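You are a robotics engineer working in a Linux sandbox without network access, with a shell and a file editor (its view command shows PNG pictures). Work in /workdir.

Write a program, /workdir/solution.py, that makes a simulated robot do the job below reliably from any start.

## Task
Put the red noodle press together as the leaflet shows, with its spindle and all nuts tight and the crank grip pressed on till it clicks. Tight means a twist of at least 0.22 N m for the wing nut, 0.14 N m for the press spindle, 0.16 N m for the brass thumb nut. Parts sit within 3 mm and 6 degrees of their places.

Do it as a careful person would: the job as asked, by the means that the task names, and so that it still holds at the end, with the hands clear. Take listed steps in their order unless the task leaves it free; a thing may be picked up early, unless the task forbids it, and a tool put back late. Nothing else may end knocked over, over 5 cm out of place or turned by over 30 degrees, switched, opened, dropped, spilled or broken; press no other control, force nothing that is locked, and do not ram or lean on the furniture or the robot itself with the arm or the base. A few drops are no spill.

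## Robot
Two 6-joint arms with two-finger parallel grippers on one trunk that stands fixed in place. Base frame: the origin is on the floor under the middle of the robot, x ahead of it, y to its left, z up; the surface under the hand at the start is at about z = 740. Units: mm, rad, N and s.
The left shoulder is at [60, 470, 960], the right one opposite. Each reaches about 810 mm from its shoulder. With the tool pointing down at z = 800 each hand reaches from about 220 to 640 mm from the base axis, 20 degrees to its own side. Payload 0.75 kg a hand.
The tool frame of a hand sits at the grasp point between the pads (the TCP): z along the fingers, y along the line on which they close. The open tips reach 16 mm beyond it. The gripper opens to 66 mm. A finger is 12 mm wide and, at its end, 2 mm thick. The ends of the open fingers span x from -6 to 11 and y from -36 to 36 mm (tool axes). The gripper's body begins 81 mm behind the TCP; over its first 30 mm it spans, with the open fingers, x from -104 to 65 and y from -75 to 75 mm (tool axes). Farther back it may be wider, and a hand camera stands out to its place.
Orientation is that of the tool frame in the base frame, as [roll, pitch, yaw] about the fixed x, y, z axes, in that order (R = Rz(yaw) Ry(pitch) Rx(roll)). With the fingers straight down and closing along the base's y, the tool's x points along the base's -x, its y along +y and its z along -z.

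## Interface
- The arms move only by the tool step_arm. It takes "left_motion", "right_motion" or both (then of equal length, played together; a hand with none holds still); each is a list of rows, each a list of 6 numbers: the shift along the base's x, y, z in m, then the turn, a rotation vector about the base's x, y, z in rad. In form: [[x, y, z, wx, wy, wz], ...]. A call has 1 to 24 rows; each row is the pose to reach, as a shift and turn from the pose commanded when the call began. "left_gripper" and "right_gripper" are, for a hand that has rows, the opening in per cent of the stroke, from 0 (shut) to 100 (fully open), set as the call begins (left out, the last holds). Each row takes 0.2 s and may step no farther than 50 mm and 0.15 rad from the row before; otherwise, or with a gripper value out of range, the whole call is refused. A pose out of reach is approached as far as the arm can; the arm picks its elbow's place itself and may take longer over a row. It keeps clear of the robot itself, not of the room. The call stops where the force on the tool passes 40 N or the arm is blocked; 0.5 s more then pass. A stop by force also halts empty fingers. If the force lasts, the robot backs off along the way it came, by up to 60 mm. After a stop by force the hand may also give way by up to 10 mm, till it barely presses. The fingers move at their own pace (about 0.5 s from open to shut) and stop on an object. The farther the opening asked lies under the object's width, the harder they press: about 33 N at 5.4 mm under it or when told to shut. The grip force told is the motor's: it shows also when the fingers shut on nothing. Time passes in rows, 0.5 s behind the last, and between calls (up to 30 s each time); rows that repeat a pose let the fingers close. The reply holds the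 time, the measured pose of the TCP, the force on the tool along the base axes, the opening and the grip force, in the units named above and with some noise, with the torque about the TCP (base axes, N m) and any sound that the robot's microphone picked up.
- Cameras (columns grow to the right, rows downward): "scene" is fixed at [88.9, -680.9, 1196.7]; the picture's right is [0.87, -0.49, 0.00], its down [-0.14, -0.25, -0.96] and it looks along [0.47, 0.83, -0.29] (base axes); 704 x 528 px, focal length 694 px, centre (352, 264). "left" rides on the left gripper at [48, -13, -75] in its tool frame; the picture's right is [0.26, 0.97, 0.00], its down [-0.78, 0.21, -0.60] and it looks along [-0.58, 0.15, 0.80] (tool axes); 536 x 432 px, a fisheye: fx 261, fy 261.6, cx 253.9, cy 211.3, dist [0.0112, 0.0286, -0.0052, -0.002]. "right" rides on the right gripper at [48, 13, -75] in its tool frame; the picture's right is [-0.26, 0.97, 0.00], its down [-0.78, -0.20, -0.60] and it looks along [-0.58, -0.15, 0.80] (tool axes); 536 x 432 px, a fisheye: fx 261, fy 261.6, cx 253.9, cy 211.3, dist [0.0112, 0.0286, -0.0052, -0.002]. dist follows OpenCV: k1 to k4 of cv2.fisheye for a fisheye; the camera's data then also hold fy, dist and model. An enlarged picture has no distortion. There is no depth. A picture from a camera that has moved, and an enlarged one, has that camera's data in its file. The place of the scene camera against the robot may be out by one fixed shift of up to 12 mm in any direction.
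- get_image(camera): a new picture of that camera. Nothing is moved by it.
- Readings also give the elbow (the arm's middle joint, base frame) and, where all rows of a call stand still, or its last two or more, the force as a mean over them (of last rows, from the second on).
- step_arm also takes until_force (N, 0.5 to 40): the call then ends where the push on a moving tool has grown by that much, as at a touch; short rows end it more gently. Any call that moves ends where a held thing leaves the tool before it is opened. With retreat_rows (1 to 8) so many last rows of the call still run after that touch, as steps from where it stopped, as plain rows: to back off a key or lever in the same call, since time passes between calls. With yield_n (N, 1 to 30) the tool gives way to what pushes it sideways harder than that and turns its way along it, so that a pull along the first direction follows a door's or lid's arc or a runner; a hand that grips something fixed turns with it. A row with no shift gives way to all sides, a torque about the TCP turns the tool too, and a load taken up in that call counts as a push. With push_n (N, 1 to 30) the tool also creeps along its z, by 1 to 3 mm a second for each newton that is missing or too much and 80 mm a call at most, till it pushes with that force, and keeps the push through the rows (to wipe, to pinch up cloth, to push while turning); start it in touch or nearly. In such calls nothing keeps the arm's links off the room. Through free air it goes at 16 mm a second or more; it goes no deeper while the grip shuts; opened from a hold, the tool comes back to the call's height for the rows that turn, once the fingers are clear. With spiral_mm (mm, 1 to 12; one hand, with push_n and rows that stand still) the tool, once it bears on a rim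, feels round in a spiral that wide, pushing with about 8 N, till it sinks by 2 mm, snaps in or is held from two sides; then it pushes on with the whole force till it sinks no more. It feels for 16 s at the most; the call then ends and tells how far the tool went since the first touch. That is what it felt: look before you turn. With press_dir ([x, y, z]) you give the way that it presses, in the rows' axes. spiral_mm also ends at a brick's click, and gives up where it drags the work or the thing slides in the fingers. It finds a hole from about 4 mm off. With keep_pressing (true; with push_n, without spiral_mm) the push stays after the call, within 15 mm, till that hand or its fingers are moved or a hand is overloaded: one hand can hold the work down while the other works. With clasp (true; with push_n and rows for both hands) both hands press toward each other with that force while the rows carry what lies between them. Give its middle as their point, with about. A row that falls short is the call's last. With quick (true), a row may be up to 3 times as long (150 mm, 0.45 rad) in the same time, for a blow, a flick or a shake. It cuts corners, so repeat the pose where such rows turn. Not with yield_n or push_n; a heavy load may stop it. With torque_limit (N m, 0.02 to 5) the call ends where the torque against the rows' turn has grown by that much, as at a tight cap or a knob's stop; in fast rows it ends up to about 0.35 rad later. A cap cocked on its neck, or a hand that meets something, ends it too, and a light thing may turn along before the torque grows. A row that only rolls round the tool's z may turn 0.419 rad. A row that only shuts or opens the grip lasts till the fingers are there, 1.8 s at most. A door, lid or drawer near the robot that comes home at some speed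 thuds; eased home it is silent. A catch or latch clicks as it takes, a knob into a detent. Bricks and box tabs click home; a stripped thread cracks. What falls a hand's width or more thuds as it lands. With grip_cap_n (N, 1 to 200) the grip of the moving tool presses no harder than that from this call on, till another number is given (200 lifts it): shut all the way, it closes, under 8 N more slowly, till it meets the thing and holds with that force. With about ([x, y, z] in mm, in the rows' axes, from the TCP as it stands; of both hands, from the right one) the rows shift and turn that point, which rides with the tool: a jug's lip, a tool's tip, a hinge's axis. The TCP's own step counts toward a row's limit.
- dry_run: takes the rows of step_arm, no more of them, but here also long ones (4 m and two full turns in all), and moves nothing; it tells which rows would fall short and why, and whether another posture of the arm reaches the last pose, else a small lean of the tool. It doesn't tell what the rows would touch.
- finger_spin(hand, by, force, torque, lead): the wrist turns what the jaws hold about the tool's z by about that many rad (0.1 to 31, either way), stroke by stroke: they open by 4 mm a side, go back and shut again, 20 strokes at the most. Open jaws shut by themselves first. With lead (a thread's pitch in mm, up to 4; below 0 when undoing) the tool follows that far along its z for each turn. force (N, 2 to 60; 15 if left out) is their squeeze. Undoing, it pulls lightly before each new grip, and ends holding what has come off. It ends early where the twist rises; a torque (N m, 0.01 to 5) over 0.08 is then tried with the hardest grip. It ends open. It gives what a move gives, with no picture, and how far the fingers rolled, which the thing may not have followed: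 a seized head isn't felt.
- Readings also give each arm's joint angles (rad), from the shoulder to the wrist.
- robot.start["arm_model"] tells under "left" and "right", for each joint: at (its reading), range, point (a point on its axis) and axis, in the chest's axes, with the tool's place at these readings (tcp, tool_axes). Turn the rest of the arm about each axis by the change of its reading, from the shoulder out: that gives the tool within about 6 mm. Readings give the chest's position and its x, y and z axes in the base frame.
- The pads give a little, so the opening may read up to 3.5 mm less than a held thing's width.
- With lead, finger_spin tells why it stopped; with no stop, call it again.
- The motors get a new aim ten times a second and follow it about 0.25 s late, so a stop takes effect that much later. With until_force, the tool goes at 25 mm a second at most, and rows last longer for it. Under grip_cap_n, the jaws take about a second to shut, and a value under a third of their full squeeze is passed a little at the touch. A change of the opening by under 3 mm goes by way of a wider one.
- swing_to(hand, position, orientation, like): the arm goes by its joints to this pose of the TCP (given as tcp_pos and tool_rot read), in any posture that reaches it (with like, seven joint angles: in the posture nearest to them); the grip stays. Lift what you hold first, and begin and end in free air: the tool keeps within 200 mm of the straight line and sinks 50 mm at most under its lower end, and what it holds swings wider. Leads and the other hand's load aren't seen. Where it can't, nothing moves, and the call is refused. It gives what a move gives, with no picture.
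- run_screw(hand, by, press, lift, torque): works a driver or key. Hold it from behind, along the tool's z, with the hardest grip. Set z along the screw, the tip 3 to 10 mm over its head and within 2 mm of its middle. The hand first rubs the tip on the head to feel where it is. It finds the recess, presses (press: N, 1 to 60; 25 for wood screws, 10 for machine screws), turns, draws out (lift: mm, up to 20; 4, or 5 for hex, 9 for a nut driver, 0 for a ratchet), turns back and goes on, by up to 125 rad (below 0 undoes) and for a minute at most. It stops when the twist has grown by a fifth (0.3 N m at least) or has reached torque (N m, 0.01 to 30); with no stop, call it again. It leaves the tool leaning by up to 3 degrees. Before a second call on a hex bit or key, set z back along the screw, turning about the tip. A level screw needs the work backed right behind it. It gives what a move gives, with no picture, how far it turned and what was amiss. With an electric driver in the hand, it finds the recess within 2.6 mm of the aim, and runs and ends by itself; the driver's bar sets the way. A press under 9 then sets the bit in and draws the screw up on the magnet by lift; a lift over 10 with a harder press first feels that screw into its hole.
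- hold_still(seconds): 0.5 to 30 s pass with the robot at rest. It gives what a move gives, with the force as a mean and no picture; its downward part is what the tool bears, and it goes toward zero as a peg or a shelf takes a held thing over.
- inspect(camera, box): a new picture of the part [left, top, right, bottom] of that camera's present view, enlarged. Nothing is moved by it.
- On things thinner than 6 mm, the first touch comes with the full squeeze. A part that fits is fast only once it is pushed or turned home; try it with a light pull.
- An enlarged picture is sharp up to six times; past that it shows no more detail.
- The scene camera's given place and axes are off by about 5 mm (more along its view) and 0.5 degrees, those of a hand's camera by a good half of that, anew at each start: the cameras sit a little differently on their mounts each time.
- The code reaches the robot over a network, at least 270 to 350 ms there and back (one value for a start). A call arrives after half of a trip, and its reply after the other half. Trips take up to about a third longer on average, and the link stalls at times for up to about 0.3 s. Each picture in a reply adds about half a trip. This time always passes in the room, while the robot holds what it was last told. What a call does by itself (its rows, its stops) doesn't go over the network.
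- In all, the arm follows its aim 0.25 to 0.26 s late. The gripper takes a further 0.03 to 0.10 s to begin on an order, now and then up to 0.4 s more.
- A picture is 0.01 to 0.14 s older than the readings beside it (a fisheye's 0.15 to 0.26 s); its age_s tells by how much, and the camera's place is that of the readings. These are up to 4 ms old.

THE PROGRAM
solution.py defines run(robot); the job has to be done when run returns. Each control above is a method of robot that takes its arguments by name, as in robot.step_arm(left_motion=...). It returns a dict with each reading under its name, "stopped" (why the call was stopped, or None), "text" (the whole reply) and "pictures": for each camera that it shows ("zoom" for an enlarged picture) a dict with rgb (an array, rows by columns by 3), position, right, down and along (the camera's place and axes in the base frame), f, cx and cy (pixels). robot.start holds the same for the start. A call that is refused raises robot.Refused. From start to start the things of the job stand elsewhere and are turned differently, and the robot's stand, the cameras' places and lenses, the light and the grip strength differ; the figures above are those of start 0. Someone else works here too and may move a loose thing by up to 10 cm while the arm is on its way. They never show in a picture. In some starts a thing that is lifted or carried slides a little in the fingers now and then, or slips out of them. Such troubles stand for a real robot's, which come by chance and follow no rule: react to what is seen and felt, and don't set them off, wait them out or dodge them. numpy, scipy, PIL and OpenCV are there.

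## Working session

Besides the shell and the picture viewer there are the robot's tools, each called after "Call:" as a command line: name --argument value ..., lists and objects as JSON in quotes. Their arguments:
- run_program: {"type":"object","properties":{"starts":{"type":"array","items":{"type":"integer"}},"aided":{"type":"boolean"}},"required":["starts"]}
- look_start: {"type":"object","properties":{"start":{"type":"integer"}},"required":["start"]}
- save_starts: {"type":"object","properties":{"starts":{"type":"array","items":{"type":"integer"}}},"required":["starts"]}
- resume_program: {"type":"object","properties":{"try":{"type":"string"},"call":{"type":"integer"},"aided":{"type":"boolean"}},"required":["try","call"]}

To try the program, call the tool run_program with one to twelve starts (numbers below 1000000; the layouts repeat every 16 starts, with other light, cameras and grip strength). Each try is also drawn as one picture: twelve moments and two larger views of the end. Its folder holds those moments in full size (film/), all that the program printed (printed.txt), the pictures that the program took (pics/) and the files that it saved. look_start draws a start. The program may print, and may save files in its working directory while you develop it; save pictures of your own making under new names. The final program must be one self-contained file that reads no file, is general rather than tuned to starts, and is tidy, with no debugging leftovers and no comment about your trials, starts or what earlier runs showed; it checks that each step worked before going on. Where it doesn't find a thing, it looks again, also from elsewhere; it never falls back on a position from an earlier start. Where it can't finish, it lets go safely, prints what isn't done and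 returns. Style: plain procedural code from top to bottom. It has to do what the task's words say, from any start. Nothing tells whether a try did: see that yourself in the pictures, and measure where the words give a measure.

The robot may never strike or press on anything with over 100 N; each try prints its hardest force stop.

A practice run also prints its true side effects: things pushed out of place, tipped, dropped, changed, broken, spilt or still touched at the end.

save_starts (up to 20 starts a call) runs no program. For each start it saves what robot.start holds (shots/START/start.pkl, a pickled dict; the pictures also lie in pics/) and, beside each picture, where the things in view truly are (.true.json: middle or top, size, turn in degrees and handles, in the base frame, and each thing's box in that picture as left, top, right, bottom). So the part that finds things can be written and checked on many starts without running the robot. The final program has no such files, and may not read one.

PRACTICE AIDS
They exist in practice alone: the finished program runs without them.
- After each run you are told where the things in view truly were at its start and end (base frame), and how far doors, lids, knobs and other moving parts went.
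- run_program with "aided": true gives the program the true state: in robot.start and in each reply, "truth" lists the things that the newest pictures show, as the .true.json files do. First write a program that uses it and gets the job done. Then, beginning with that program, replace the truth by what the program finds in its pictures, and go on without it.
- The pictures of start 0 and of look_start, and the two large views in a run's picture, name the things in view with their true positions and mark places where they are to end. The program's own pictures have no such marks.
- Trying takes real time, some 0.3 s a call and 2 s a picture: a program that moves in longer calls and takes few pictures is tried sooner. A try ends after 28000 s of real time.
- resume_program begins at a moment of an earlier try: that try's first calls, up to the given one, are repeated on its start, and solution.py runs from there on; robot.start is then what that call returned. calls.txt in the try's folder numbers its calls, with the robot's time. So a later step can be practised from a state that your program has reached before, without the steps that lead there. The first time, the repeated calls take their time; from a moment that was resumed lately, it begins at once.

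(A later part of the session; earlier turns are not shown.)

View /tmp/a.png

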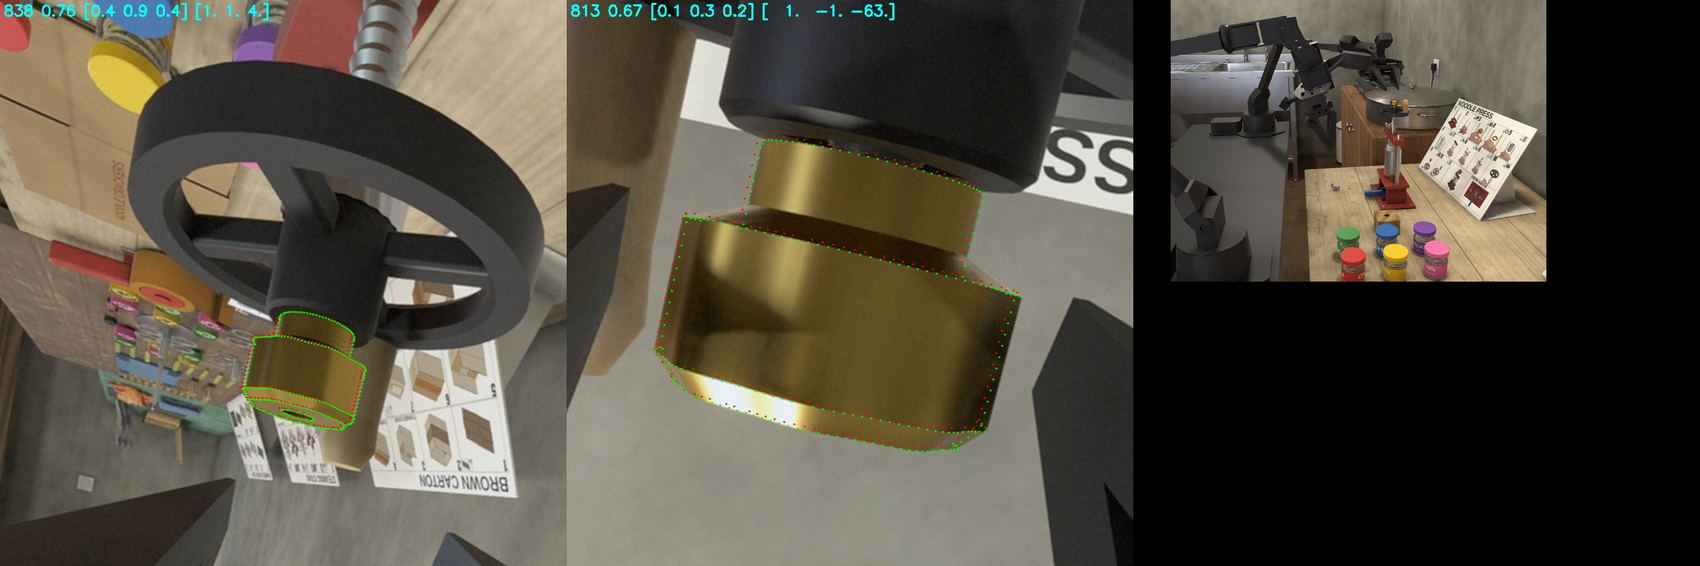

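```bash
cd /workdir; ls; wc -l src/*.py devsrc/*.py; cat build.sh
```

```text
build.sh
dev.py
devsrc
mont.py
pics
runs
shots
solution.py
src
start0
   69 src/a_base.py
   68 src/b_shapes.py
  182 src/c_fit.py
   86 src/d_parts.py
  152 src/e_arm.py
  201 src/f_move.py
  120 src/g_look.py
  212 src/h_survey.py
  150 src/i_plan.py
  193 src/j_handle.py
  158 src/k_screw.py
   26 src/kin0.py
   30 src/m_job.py
  100 devsrc/harness.py
   19 devsrc/m1.py
   15 devsrc/m2.py
   32 devsrc/m3.py
   32 devsrc/m4.py
   37 devsrc/m5.py
   46 devsrc/m6.py
   24 devsrc/m7.py
 1952 total
#!/bin/bash
# ./build.sh            -> final solution.py
# ./build.sh devmain.py -> solution.py with the logging harness and that main
cd /workdir
if [ -z "$1" ]; then cat src/[a-y]_*.py > solution.py; else cat src/[a-y]_*.py devsrc/harness.py "$1" > solution.py; fi
python3 -c "import ast;ast.parse(open('solution.py').read())" && wc -l solution.py
```

```bash
cd /workdir; cat src/a_base.py src/b_shapes.py src/d_parts.py
```

```text
"""Assemble the noodle press with two soft arms, guided by their hand cameras.

Lengths are in mm, angles in rad, poses are 4 x 4 matrices.
"""
import cv2
import numpy as np
from scipy.optimize import least_squares
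from scipy.sparse.csgraph import dijkstra
from scipy.spatial import ConvexHull
from scipy.spatial.transform import Rotation

TABLE = 740.0
HANDS = ("left", "right")
UP = np.array([0.0, 0.0, 1.0])
DEG = np.pi / 180


# ---------------------------------------------------------------- poses

def frame(position=(0, 0, 0), turn=(0, 0, 0)):
    """The pose with this position and rotation vector."""
    pose = np.eye(4)
    pose[:3, :3] = cv2.Rodrigues(np.array(turn, float))[0]
    pose[:3, 3] = position
    return pose


def upright(x, y, z, yaw=0.0):
    return frame((x, y, z), (0, 0, yaw))


def inverse(pose):
    back = np.eye(4)
    back[:3, :3] = pose[:3, :3].T
    back[:3, 3] = -pose[:3, :3].T @ pose[:3, 3]
    return back


def carry(pose, points):
    return np.asarray(points, float) @ pose[:3, :3].T + pose[:3, 3]


def rotation_vector(pose):
    return Rotation.from_matrix(pose[:3, :3]).as_rotvec()


def yaw_of(pose):
    return np.arctan2(pose[1, 0] - pose[0, 1], pose[0, 0] + pose[1, 1])


def lean_of(pose):
    return np.arccos(np.clip(pose[2, 2], -1, 1))


def wrap(angle, period=2 * np.pi):
    return (angle + period / 2) % period - period / 2


def about(pivot, shift=(0, 0, 0), turn=(0, 0, 0)):
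    """The motion that turns about the pivot and then shifts."""
    motion = frame(turn=turn)
    motion[:3, 3] = np.asarray(pivot) + shift - motion[:3, :3] @ pivot
    return motion


def length(vector):
    return np.linalg.norm(vector, axis=-1)


# ---------------------------------------------------------------- shapes
# A shape holds its edges (points and tangents), its round flanks, whose outline depends
# on the view, convex solids that hide what lies behind them, and blocks to keep clear of
# (middle, half sizes and the radius by which they are widened sideways).

def shape(*pieces):
    body = {key: [item for piece in pieces for item in piece.get(key, [])]
            for key in ("edges", "flanks", "solids", "blocks")}
    if body["blocks"]:
        blocks = np.array(body["blocks"])
        halves = blocks[:, 3:6] + blocks[:, 6:] * (1, 1, 0)
        body["bounds"] = np.array([(blocks[:, :3] - halves).min(0), (blocks[:, :3] + halves).max(0)])
    return body


def solid(corners):
    planes = ConvexHull(corners).equations
    return planes[np.unique(planes.round(4), axis=0, return_index=True)[1]]


def circle(radius, z, x=0.0, y=0.0, lobes=0.0):
    """A level circle; with lobes its radius swells by that share eight times round."""
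    angle = np.linspace(0, 2 * np.pi, int(8 * radius) + 8, endpoint=False)
    ring = radius * (1 + lobes * np.cos(8 * angle)) * np.exp(1j * angle)
    step = (np.roll(ring, -1) - np.roll(ring, 1)) / 2
    return {"edges": [np.c_[x + ring.real, y + ring.imag, z + 0 * angle, step.real, step.imag, 0 * angle]]}


def line(start, end):
    start, end = np.array(start, float), np.array(end, float)
    count = int(length(end - start) + 0.37) + 1
    share = (np.arange(count)[:, None] + 0.5) / count
    return {"edges": [np.c_[start + share * (end - start), np.tile((end - start) / count, (count, 1))]]}


def lathe(profile, x=0.0, y=0.0, rims=None):
    """A turned body from (radius, z) pairs; rims lists the pairs that show as edges."""
    pieces = [circle(*profile[i], x, y) for i in (range(len(profile)) if rims is None else rims)]
    ring = np.exp(2j * np.pi * np.arange(16) / 16)
    for (r0, z0), (r1, z1) in zip(profile, profile[1:]):
        if z1 > z0:
            corners = [(x + r * c.real, y + r * c.imag, z) for r, z in ((r0, z0), (r1, z1)) for c in ring]
            pieces.append({"flanks": [(x, y, r0, z0, r1, z1)], "solids": [solid(corners)],
                           "blocks": [(x, y, (z0 + z1) / 2, 0, 0, (z1 - z0) / 2, max(r0, r1))]})
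    return shape(*pieces)


def prism(outline, z0, z1, pose=np.eye(4)):
    low, high = (carry(pose, [(x, y, z) for x, y in outline]) for z in (z0, z1))
    lines = [line(a, b) for ring in (low, high) for a, b in zip(ring, np.roll(ring, 1, 0))]
    lines += [line(a, b) for a, b in zip(low, high)]
    corners = np.r_[low, high]
    block = np.r_[(corners.max(0) + corners.min(0)) / 2, np.ptp(corners, axis=0) / 2, 0]
    return shape({"solids": [solid(corners)], "blocks": [block]}, *lines)


def hoop(inner, outer, z0, z1):
    """A flat ring, open in the middle."""
    turns = np.exp(2j * np.pi * np.arange(17) / 16)
    sectors = [solid([(r * c.real, r * c.imag, z) for r in (inner + 0.6, outer) for c in pair for z in (z0, z1)])
               for pair in zip(turns, turns[1:])]
    return shape({**lathe([(outer, z0), (outer, z1)]), "solids": sectors}, circle(inner, z0), circle(inner, z1))


def box(x0, x1, y0, y1, z0, z1):
    return prism([(x0, y0), (x1, y0), (x1, y1), (x0, y1)], z0, z1)


# ---------------------------------------------------------------- the things of the job
# Each stands upright on z = 0 of its own frame. The stand's x points away from the robot.

POST_Y = 58.0
SQUARE = [(1, 1), (1, -1), (-1, -1), (-1, 1)]
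ON_EDGE = frame(turn=(np.pi / 2, 0, 0))
WING = [(7, 2.1), (18.6, 8.3), (19.8, 18.5), (16.5, 21.6), (6.6, 12)]

CORES = {
    "sieve": shape(lathe([(35, 0), (35, 14)]), circle(31.5, 14)),
    "die": lathe([(20.3, 0), (20.3, 6), (27, 6), (27, 16), (20.8, 16), (20.8, 25.5), (18.8, 28)], rims=[0, 2, 3, 5, 6]),
    "ring": hoop(21.3, 27, 0, 6.8),
    "barrel": shape(lathe([(26, 0), (26, 75)]), circle(22.7, 75)),
    "piston": lathe([(19.5, 0), (21, 1.8), (21, 33.1), (20.3, 34)], rims=[1, 2]),
    "cross head": shape(lathe([(12, 16), (12, 20)]), circle(7.3, 20)),
    "wing nut": shape(lathe([(8, 0), (8, 12)]), circle(4.7, 12)),
    "spindle": shape(lathe([(4.3, 0), (5.1, 0.8), (5.1, 22), (5.8, 22), (5.8, 85), (14, 85), (14, 99)], rims=[0, 5, 6]),
                     lathe([(3.85, 120), (3.85, 133), (2.8, 134.3)], rims=[2])),
    "wheel": shape(hoop(38, 45, 0, 10), lathe([(13, 0), (13, 22)], rims=[1])),
    "thumb nut": shape(lathe([(9, 0), (9, 7), (13.4, 7), (13.4, 18), (11.7, 20)], rims=[0, 2, 4]), circle(4.1, 20)),
    "crank grip": lathe([(8, 0), (8, 22), (9, 29.7), (6, 36)], rims=[0, 3]),
    "tub": lathe([(26, 0), (26, 56), (28, 56), (28, 68)], rims=[0, 2, 3]),
    "block": shape(box(-30, 30, -30, 30, 0, 49), circle(7.3, 49)),
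}
PIN = lathe([(3.2, 10), (3.2, 30)], 40.5, 0)
SHAPES = {
    **CORES,
    "sieve": shape(CORES["sieve"], box(-88, -33, -6.8, 6.8, 0, 16.6)),
    "cross head": shape(CORES["cross head"], box(-15, 15, -73, 73, 0, 16),
                        circle(4.8, 16, 0, POST_Y), circle(4.8, 16, 0, -POST_Y)),
    "wing nut": shape(CORES["wing nut"],
                      *[prism([(side * x, z) for x, z in WING], -1.7, 1.7, ON_EDGE) for side in (1, -1)]),
    "spindle": shape(CORES["spindle"], box(-4.75, 4.75, -4.75, 4.75, 99, 120)),
    "wheel": shape(CORES["wheel"], PIN,
                   *[line((5.4 * a, 5.4 * b, 22), (5.4 * b, -5.4 * a, 22)) for a, b in SQUARE],
                   *[prism([(12, -3.7), (38.5, -3.7), (38.5, 3.7), (12, 3.7)], 1, 7.6, upright(0, 0, 0, k * np.pi / 2))
                     for k in range(4)]),
    "thumb nut": shape(lathe([(9, 0), (9, 7), (13.4, 7), (13.4, 18), (11.5, 20)], rims=[0]),
                       *[circle(r, z, lobes=-0.03) for r, z in ((13.6, 7), (13.6, 18), (11.7, 20), (4.1, 20))]),
    "stand": shape(box(-54.7, 54.7, -89.5, 89.5, 0, 8), box(-36, 36, -72, 72, 62.3, 72), circle(21, 72),
                   *[lathe([(4.3, 8), (4.3, 10.4)], 43 * a, 78 * b, [1]) for a, b in SQUARE],
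                   *[piece for side in (1, -1) for piece in (
                       box(-29.6, 29.6, side * 50.3, side * 65.3, 8, 62.3),
                       box(-39.8, 35.5, side * 36.5, side * 40.2, 8, 14.8),
                       lathe([(6.3, 72), (6.3, 200.2), (3.7, 200.2), (3.7, 229), (2.9, 230)],
                             0, side * POST_Y, [0, 1, 4]))]),
}
# The turn after which a thing looks the same again; round things aren't listed.
PERIODS = {"sieve": 2 * np.pi, "cross head": np.pi, "wing nut": np.pi, "spindle": np.pi / 2,
           "wheel": 2 * np.pi, "thumb nut": np.pi / 4, "block": np.pi / 2, "stand": np.pi}
# Brightness, redness and blueness against the table, the plainest things first.
TINTS = {"sieve": (-0.38, -0.4, 0.51), "wheel": (-0.8, -0.06, 0.15), "cross head": (-0.54, 0.47, 0.11),
         "ring": (-0.25, 0.4, -0.36), "die": (0.11, 0.06, -0.36), "piston": (0.32, -0.09, 0.12),
         "barrel": (-0.13, -0.04, 0.07), "thumb nut": (-0.19, 0.1, -0.41), "block": (-0.16, 0.08, -0.11),
         "crank grip": (-0.27, 0.07, -0.13), "wing nut": (-0.19, -0.05, 0.1)}
SEARCH_ORDER = tuple(TINTS)
# The leaflet's order. Each part has its mate, its seat in the mate's frame, and how far it goes in.
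SEATS = {
    "sieve": ("stand", (0, 0, 8), 0),
    "die": ("stand", (0, 0, 66), 6),
    "ring": ("die", (0, 0, 16), 12),
    "barrel": ("die", (0, 0, 22.8), 5.2),
    "piston": ("barrel", (0, 0, 55), 20),
    "cross head": ("stand", (0, 0, 200.2), 30),
    "wing nut 1": ("stand", (0, POST_Y, 216.2), 14),
    "wing nut 2": ("stand", (0, -POST_Y, 216.2), 14),
    "spindle": ("cross head", (0, 0, -22), 42),
    "wheel": ("spindle", (0, 0, 99), 35),
    "thumb nut": ("spindle", (0, 0, 121), 13),
    "crank grip": ("wheel", (40.5, 0, 10), 20),
}
PARTS = tuple(SEATS)
# The pitch of each thread, and how far above its seat the part meets it.
THREADS = {"wing nut": (1.25, 8.0), "spindle": (4.0, 14.0), "thumb nut": (1.25, 7.0)}
CATCH = 4.0  # how far above its seat the crank grip meets its catch


def kind_of(name):
    return name.rstrip(" 0123456789")


def bodies_of(job, without=()):
    """(shape, pose) of all things that stand on the table or sit on the press."""
    return [(SHAPES[kind_of(name)], pose) for name, pose in job["things"].items() if name not in without]
```

```bash
cd /workdir; cat src/c_fit.py src/e_arm.py
```

```text
# ---------------------------------------------------------------- fitting shapes to pictures

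def prepare(picture):
    """Add the camera's pose and the colour gradients to a picture."""
    view = dict(picture)
    view["pose"] = np.eye(4)
    view["pose"][:3, :3] = Rotation.from_matrix(np.c_[view["right"], view["down"], view["along"]]).as_matrix()
    view["pose"][:3, 3] = view["position"]
    view["tone"] = cv2.GaussianBlur(view["rgb"].astype(np.float32) + 25, (0, 0), 0.9)
    return view


def project(view, points):
    x, y, z = np.moveaxis(carry(inverse(view["pose"]), points), -1, 0)
    if view.get("model") == "fisheye":
        radius = np.hypot(x, y) + 1e-9
        angle = np.arctan2(radius, z)
        scale = angle * np.polyval(np.r_[view["dist"][::-1], 1], np.minimum(angle, 1.5) ** 2) / radius
    else:
        scale = 1 / np.maximum(z, 1e-3)
    return np.stack([view["cx"] - 0.5 + view["f"] * x * scale,
                     view["cy"] - 0.5 + view.get("fy", view["f"]) * y * scale], -1)


def hidden(eye, points, bodies):
    """Which points lie behind any of the bodies (shape, pose), seen from the eye."""
    result = np.zeros(len(points), bool)
    for body, pose in bodies:
        local, source = carry(inverse(pose), points), carry(inverse(pose), eye)
        for planes in body["solids"]:
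            near = local @ planes[:, :3].T + planes[:, 3] + 0.15
            far = source @ planes[:, :3].T + planes[:, 3] + 0.15
            crossing = near / np.where(near == far, 1e-9, near - far)
            enter = np.where(near > 0, np.where(far < 0, crossing, 2), 0).max(1)
            leave = np.where((near <= 0) & (far > 0), crossing, 1).min(1)
            result |= enter < leave
    return result


def outline(body, eye):
    """Edge points and tangents of a shape for an eye given in its own frame."""
    edges = list(body["edges"])
    for x, y, r0, z0, r1, z1 in body["flanks"]:
        towards = complex(eye[0] - x, eye[1] - y)
        cos = (r0 + (r1 - r0) / (z1 - z0) * (eye[2] - z0)) / (abs(towards) + 1e-9)
        if abs(cos) < 1:
            for side in (1, -1):
                out = np.exp(1j * (np.angle(towards) + side * np.arccos(cos)))
                edges += line((x + r0 * out.real, y + r0 * out.imag, z0),
                              (x + r1 * out.real, y + r1 * out.imag, z1))["edges"]
    edges = np.concatenate(edges)
    return edges[:, :3], edges[:, 3:]


def visible_edges(view, bodies, others=(), count=500):
    """About count evenly spread points on the visible edges of the bodies, with their tangents."""
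    eye = view["pose"][:3, 3]
    found = []
    for body, pose in bodies:
        points, tangents = outline(body, carry(inverse(pose), eye))
        found.append(np.c_[carry(pose, points), tangents @ pose[:3, :3].T])
    points, tangents = np.hsplit(np.concatenate(found), 2)
    pixels = project(view, points)
    inside = np.all((pixels > 4) & (pixels < np.array(view["tone"].shape[1::-1]) - 5), axis=1)
    travel = np.cumsum(length(project(view, points + tangents) - pixels) * inside)
    spacing = max(travel[-1] / (2 * count), 2.0)
    chosen = np.flatnonzero(np.diff(travel // spacing, prepend=0) > 0)
    chosen = chosen[~hidden(eye, points[chosen], list(bodies) + list(others))]
    return points[chosen], tangents[chosen]


def image_normals(view, points, tangents):
    pixels = project(view, points)
    along = project(view, points + 0.1 * tangents) - pixels
    along /= length(along)[:, None] + 1e-12
    return pixels, along[:, ::-1] * (1, -1)


def edge_peaks(view, pixels, normals, reach):
    """Offsets and strengths of the colour steps along each normal."""
    steps = np.arange(-reach - 2, reach + 3)
    profile = 0
    for aside in (-2, 0, 2):
        spots = pixels[:, None] + steps[:, None] * normals[:, None] + aside * (normals[:, None, ::-1] * (1, -1))
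        profile = profile + cv2.remap(view["tone"], spots.astype(np.float32), None, cv2.INTER_LINEAR,
                                      borderMode=cv2.BORDER_REPLICATE)
    change = (profile[:, 2:] - profile[:, :-2]) / 2
    slope = length(change)
    before, here, after = slope[:, :-2], slope[:, 1:-1], slope[:, 2:]
    contrast = length(change[:, 1:-1] / profile[:, 2:-2])
    peak = (here >= before) & (here > after) & (contrast > 0.012)
    offsets = steps[2:-2] + 0.5 * (before - after) / np.where(peak, before - 2 * here + after, 1)
    return offsets, peak * contrast / (contrast + 0.04)


def fit(view, bodies, pivot, freedom, others=(), reaches=(10, 5, 3), start=None):
    """Move the bodies together till their edges lie on those of the picture.

    Each row of freedom is one standard deviation of a possible (shift, turn) about the pivot.
    Returns the motion, the share of edge points that found an edge, and the covariance of
    the shift and turn.
    """
    amounts = np.zeros(len(freedom)) if start is None else np.array(start, float)
    share, information = 0.0, np.eye(len(freedom))

    def motion_of(values):
        return about(pivot, *np.split(values @ freedom, 2))

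    for reach in reaches:
        motion = motion_of(amounts)
        points, tangents = visible_edges(view, [(body, motion @ pose) for body, pose in bodies], others)
        if len(points) < 12:
            return motion, 0.0, freedom.T @ freedom
        pixels, normals = image_normals(view, points, tangents)
        offsets, strength = edge_peaks(view, pixels, normals, reach)
        points = carry(inverse(motion), points)
        slopes = np.stack([((project(view, carry(motion_of(amounts + 1e-3 * unit), points)) - pixels) * normals).sum(1)
                           for unit in np.eye(len(freedom))], 1) * 1e3
        rows, change = np.arange(len(points)), np.zeros(len(freedom))
        for width in np.geomspace(0.6 * reach, max(0.25 * reach, 0.9), 6):
            gaps = offsets - (slopes @ change)[:, None]
            liking = strength * np.exp(-0.5 * (gaps / width) ** 2)
            best = liking.argmax(1)
            weights = liking[rows, best] / (3 * width) ** 2
            information = slopes.T @ (slopes * weights[:, None]) + np.eye(len(freedom))
            change = np.linalg.solve(information, slopes.T @ (weights * offsets[rows, best]) - amounts)
        amounts += change
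        share = (strength * np.exp(-0.5 * ((offsets - (slopes @ change)[:, None]) / 1.2) ** 2)).max(1).mean()
    return motion_of(amounts), share, freedom.T @ np.linalg.inv(information) @ freedom


def edge_field(view, shrink):
    """How strongly each pixel of the shrunk picture is an edge, for 12 directions of the normal."""
    key = ("field", shrink)
    if key not in view:
        tone = cv2.resize(np.log(view["tone"]), None, fx=1 / shrink, fy=1 / shrink, interpolation=cv2.INTER_AREA)
        gx, gy = (cv2.Sobel(tone, cv2.CV_32F, *order, scale=1 / 8) for order in ((1, 0), (0, 1)))
        xx, yy, xy = (gx * gx).sum(2), (gy * gy).sum(2), (gx * gy).sum(2)
        power = np.sqrt(xx + yy)
        power = power / (power + 0.04) / (xx + yy + 1e-9)
        angles = np.arange(12, dtype=np.float32) * np.float32(np.pi / 6)
        view[key] = np.stack([power * ((xx - yy) * np.cos(a) + 2 * xy * np.sin(a)) for a in angles])
    return view[key]


def edge_scores(view, pixels, normals, shrink):
    """Mean agreement of the picture's edges with sets of pixels (..., point, 2) and their normals."""
    field = edge_field(view, shrink)
    bins = np.rint(np.arctan2(normals[..., 1], normals[..., 0]) * 12 / np.pi).astype(int) % 12
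    column, row = np.moveaxis(((pixels + 0.5) / shrink).astype(int), -1, 0)
    inside = (column >= 0) & (column < field.shape[2]) & (row >= 0) & (row < field.shape[1])
    return (field[bins, row * inside, column * inside] * inside).mean(-1)


def locate(view, bodies, pivot, freedom, others=(), tries=3):
    """Like fit, but first searches the whole range that the freedom allows."""
    points, tangents = visible_edges(view, bodies, others, count=160)
    if len(points) < 12:
        return np.eye(4), 0.0, freedom.T @ freedom
    pixels, normals = image_normals(view, points, tangents)
    flow = np.stack([project(view, carry(about(pivot, *np.split(1e-3 * row, 2)), points)) - pixels
                     for row in freedom]) * 1e3
    modes, spread, _ = np.linalg.svd((flow * normals).sum(2) / np.sqrt(len(points)), full_matrices=False)
    for shrink in (2, 3, 4, 6, 8, 12):
        halves = np.floor(2.5 * spread / (0.8 * shrink)).astype(int)
        if np.prod(2 * halves + 1.0) < 25000:
            break
    grid = np.stack(np.meshgrid(*[np.arange(-n, n + 1) * 0.8 * shrink / (s + 1e-9)
                                  for n, s in zip(halves, spread)]), -1).reshape(-1, len(spread))
    grid = grid[length(grid) < 3.2]
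    moved = pixels + np.tensordot(grid @ modes.T, flow, 1)
    scores = edge_scores(view, moved, normals, shrink) - 0.004 * length(grid) ** 2
    results = []
    for _ in range(tries):
        best = scores.argmax()
        if np.isinf(scores[best]):
            break
        results.append(fit(view, bodies, pivot, freedom, others, (2 * shrink + 2, shrink + 2, 3), modes @ grid[best]))
        scores[length((grid - grid[best]) * spread) < 2 * shrink] = -np.inf
    return max(results, key=lambda result: result[1])


# ---------------------------------------------------------------- the arm and the room it needs
# Joints: waist, shoulder, elbow, forearm roll, wrist pitch, wrist roll.

UPPER_ARM, FOREARM, HAND = np.array([59.55, 0, 300]), 300.0, 199.74
JOINT_AXES = (2, 1, 1, 2, 1, 2)
JOINT_LOW = np.array([-2.6, -1.6, 0.5, -2.85, 0.25, -2.85])
JOINT_HIGH = np.array([2.6, 1.16, 2.9, 2.85, 2.05, 2.85])
STROKE = 66.0
DECK = (181.0, 837.0)  # front and top of the plate that the arms stand on
TIP = np.array([2.6, 0.0, 16.0])


def turning(axis, angles):
    """Poses turned by the angles about one of the coordinate axes."""
    poses = np.tile(np.eye(4), np.shape(angles) + (1, 1))
    a, b = (axis + 1) % 3, (axis + 2) % 3
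    poses[..., a, a] = poses[..., b, b] = np.cos(angles)
    poses[..., b, a] = np.sin(angles)
    poses[..., a, b] = -poses[..., b, a]
    return poses


def links(arm, joints):
    """The frame behind each joint, and last that of the tool."""
    frames, pose = [], frame(arm["shoulder"])
    for index, reach in enumerate((0 * UP, UPPER_ARM, FOREARM * UP, 0 * UP, 0 * UP, HAND * UP)):
        frames.append(pose @ turning(JOINT_AXES[index], joints[..., index]))
        pose = frames[-1] @ frame(reach)
    return frames + [pose]


def tool_at(arm, joints):
    return links(arm, joints)[-1]


def joints_for(arm, poses):
    """The joints that give the tool these poses, with the elbow up and the wrist bent forward."""
    wrist = poses[..., :3, 3] - HAND * poses[..., :3, 2] - arm["shoulder"]
    upper, kink = length(UPPER_ARM), np.arctan2(UPPER_ARM[0], UPPER_ARM[2])
    waist = np.arctan2(wrist[..., 1], wrist[..., 0])
    bend = np.arccos(np.clip((length(wrist) ** 2 - upper ** 2 - FOREARM ** 2) / (2 * upper * FOREARM), -1, 1))
    rise = (np.arctan2(length(wrist[..., :2]), wrist[..., 2])
            - np.arctan2(FOREARM * np.sin(bend), upper + FOREARM * np.cos(bend)))
    rest = turning(1, -rise - bend) @ turning(2, -waist) @ poses
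    return np.stack([waist, rise - kink, bend + kink, np.arctan2(rest[..., 1, 2], rest[..., 0, 2]),
                     np.arccos(np.clip(rest[..., 2, 2], -1, 1)), np.arctan2(rest[..., 2, 1], -rest[..., 2, 0])], -1)


def in_range(joints):
    return np.all((joints > JOINT_LOW) & (joints < JOINT_HIGH), axis=-1)


def strain(joints):
    """A cost for postures in which the arm is nearly stretched or the wrist nearly straight."""
    return (3 * np.maximum(1.15 - joints[..., 2], 0) ** 2 + 3 * np.maximum(0.7 - joints[..., 4], 0) ** 2
            + 0.05 * joints[..., 3] ** 2 + 0.02 * joints[..., 5] ** 2)


def heading(azimuth, tilt):
    """The tool's turn with its fingers tilted from straight down toward the azimuth, camera below."""
    return turning(2, azimuth) @ turning(1, np.pi - np.asarray(tilt))


def shifted(poses, shift):
    poses = np.array(poses) + np.zeros(np.shape(shift)[:-1] + (4, 4))
    poses[..., :3, 3] += shift
    return poses


def rest_pose(arm):
    return shifted(heading(0, 0.3), arm["shoulder"] + (220, 0, 130))


def other_arm(job, arm):
    return job["arms"][HANDS[1 - HANDS.index(arm["hand"])]]


def finger_corners(opening, z):
    """The corners of both fingers' sections at the given z of the tool."""
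    wide = np.interp(z, (-81, -60, -52, 16), (22, 26, 27, 5.6))
    inner, outer = np.interp(z, (-81, 16), (7, 0)), np.interp(z, (-81, -48, 16), (26, 26, 2))
    return np.array([[(TIP[0] + x * wide, side * (opening / 2 + y), z) for x in (-1, 1) for y in (inner, outer)]
                     for side in (1, -1)])


def fingertips(opening):
    """The three edges of each fingertip that the hand's camera sees against the room."""
    edges = (((7.0, 0, 16.4), (-1.6, 0, 16.4)), ((-2.6, 0.1, 15.4), (-10.4, 2.2, -9.6)), ((8.0, 2, 15.4), (13.5, 12, -9.6)))
    return shape(*[line(*[(x, side * (opening / 2 + y), z) for x, y, z in edge]) for edge in edges for side in (1, -1)])


def fingers(opening):
    """The fingers as a shape that hides things, drawn a little thicker than they are."""
    corners = np.concatenate([finger_corners(opening, z) for z in (-81, -52, 16)], 1)
    swell = 1.2 * np.array([(a, b, c) for a, b in SQUARE for c in (1, -1)])
    return shape({"solids": [solid((finger[:, None] + swell).reshape(-1, 3)) for finger in corners]})


def hand_balls(arm, opening):
    """Balls (x, y, z, radius) in the tool frame that cover the hand."""
    corners = np.stack([finger_corners(opening, z) for z in (16, 9, 2, -6, -14, -23, -32, -41, -50, -60, -70)])
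    points = np.concatenate([corners.reshape(-1, 3), corners[:, :, 1::2].mean(2).reshape(-1, 3)])
    rail = [(x, y, -93, 13) for x in (-8, 13) for y in np.linspace(-66, 66, 9)]
    wrist = [(-8, 0, -120, 25), (8, 0, -120, 25), (0, 0, -145, 32), (0, 0, -172, 33), (0, 0, -200, 38), (-48, 0, -127, 20)]
    housing = [(x, y, z, 17) for x, z in ((-72, -130), (-90, -115), (-92, -128)) for y in (-10, 10)]
    camera = [(55, arm["lens"][1, 3], -80, 12), (38, arm["lens"][1, 3], -80, 7)]
    return np.r_[np.c_[points, np.zeros(len(points))], rail, wrist, housing, camera]


def distance_to(bodies, points, reach=90.0):
    """Signed distance of the points from the nearest of the bodies, or the reach where none lies within it."""
    reach = reach + np.zeros(points.shape[:-1])
    nearest = reach.copy()
    for body, pose in bodies:
        middle, half = body["bounds"].mean(0), np.ptp(body["bounds"], axis=0) / 2
        beyond = abs(points - carry(pose, middle)) - abs(pose[:3, :3]) @ half
        near = np.maximum(np.maximum(beyond[..., 0], beyond[..., 1]), beyond[..., 2]) < reach
        if near.any():
            x, y, z, dx, dy, dz, radius = np.array(body["blocks"], np.float32).T[:, :, None]
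            local = carry(inverse(pose), points[near]).astype(np.float32).T
            x, y, z = abs(local[0] - x) - dx, abs(local[1] - y) - dy, abs(local[2] - z) - dz
            aside = np.hypot(np.maximum(x, 0), np.maximum(y, 0)) + np.minimum(np.maximum(x, y), 0) - radius
            gaps = np.hypot(np.maximum(aside, 0), np.maximum(z, 0)) + np.minimum(np.maximum(aside, z), 0)
            nearest[near] = np.minimum(nearest[near], gaps.min(0))
    return nearest


def rim_of(kind, pose):
    return carry(pose, np.concatenate(SHAPES[kind]["edges"])[::7, :3])


def clearance(job, arm, joints, opening, bodies, load=None, enough=24.0):
    """For each posture, the least room between the arm, with its load (name, pose in the tool), and all else."""
    frames = links(arm, joints)
    balls = hand_balls(arm, opening)
    if load:
        points = rim_of(kind_of(load[0]), load[1])
        balls = np.r_[balls, np.c_[points, np.zeros(len(points))]]
    centres = balls[:, :3] @ np.swapaxes(frames[-1][..., :3, :3], -1, -2) + frames[-1][..., None, :3, 3]
    share = np.array([[0.4], [0.55], [0.7], [0.85]])
    forearm = frames[2][..., None, :3, 3] * (1 - share) + frames[3][..., None, :3, 3] * share
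    centres = np.concatenate([centres, forearm], -2)
    radii, tips = np.r_[balls[:, 3], [40] * 4], np.r_[balls[:, 2] > 0, [False] * 4]
    x, y, z = np.moveaxis(carry(inverse(job["things"]["stand"]), centres), -1, 0)
    table, leaflet, cupboard = z + 5.5 * tips, 175 + 0.45 * z - x, np.maximum.reduce([370 - y, z - 260, -60 - x])
    misread = np.minimum(tool_at(arm, joints - arm["offsets"]) - frames[-1], 0)[..., None, :3, 3]
    deck = ((centres + misread)[..., ::2] - DECK).max(-1)
    parked = length(centres - carry(rest_pose(other_arm(job, arm)), (-20, 0, -90))) - 125
    gaps = np.minimum.reduce([distance_to(bodies, centres, radii + enough), table, leaflet, cupboard, deck, parked])
    return (gaps + 2.5 * tips - radii).min(-1)
```

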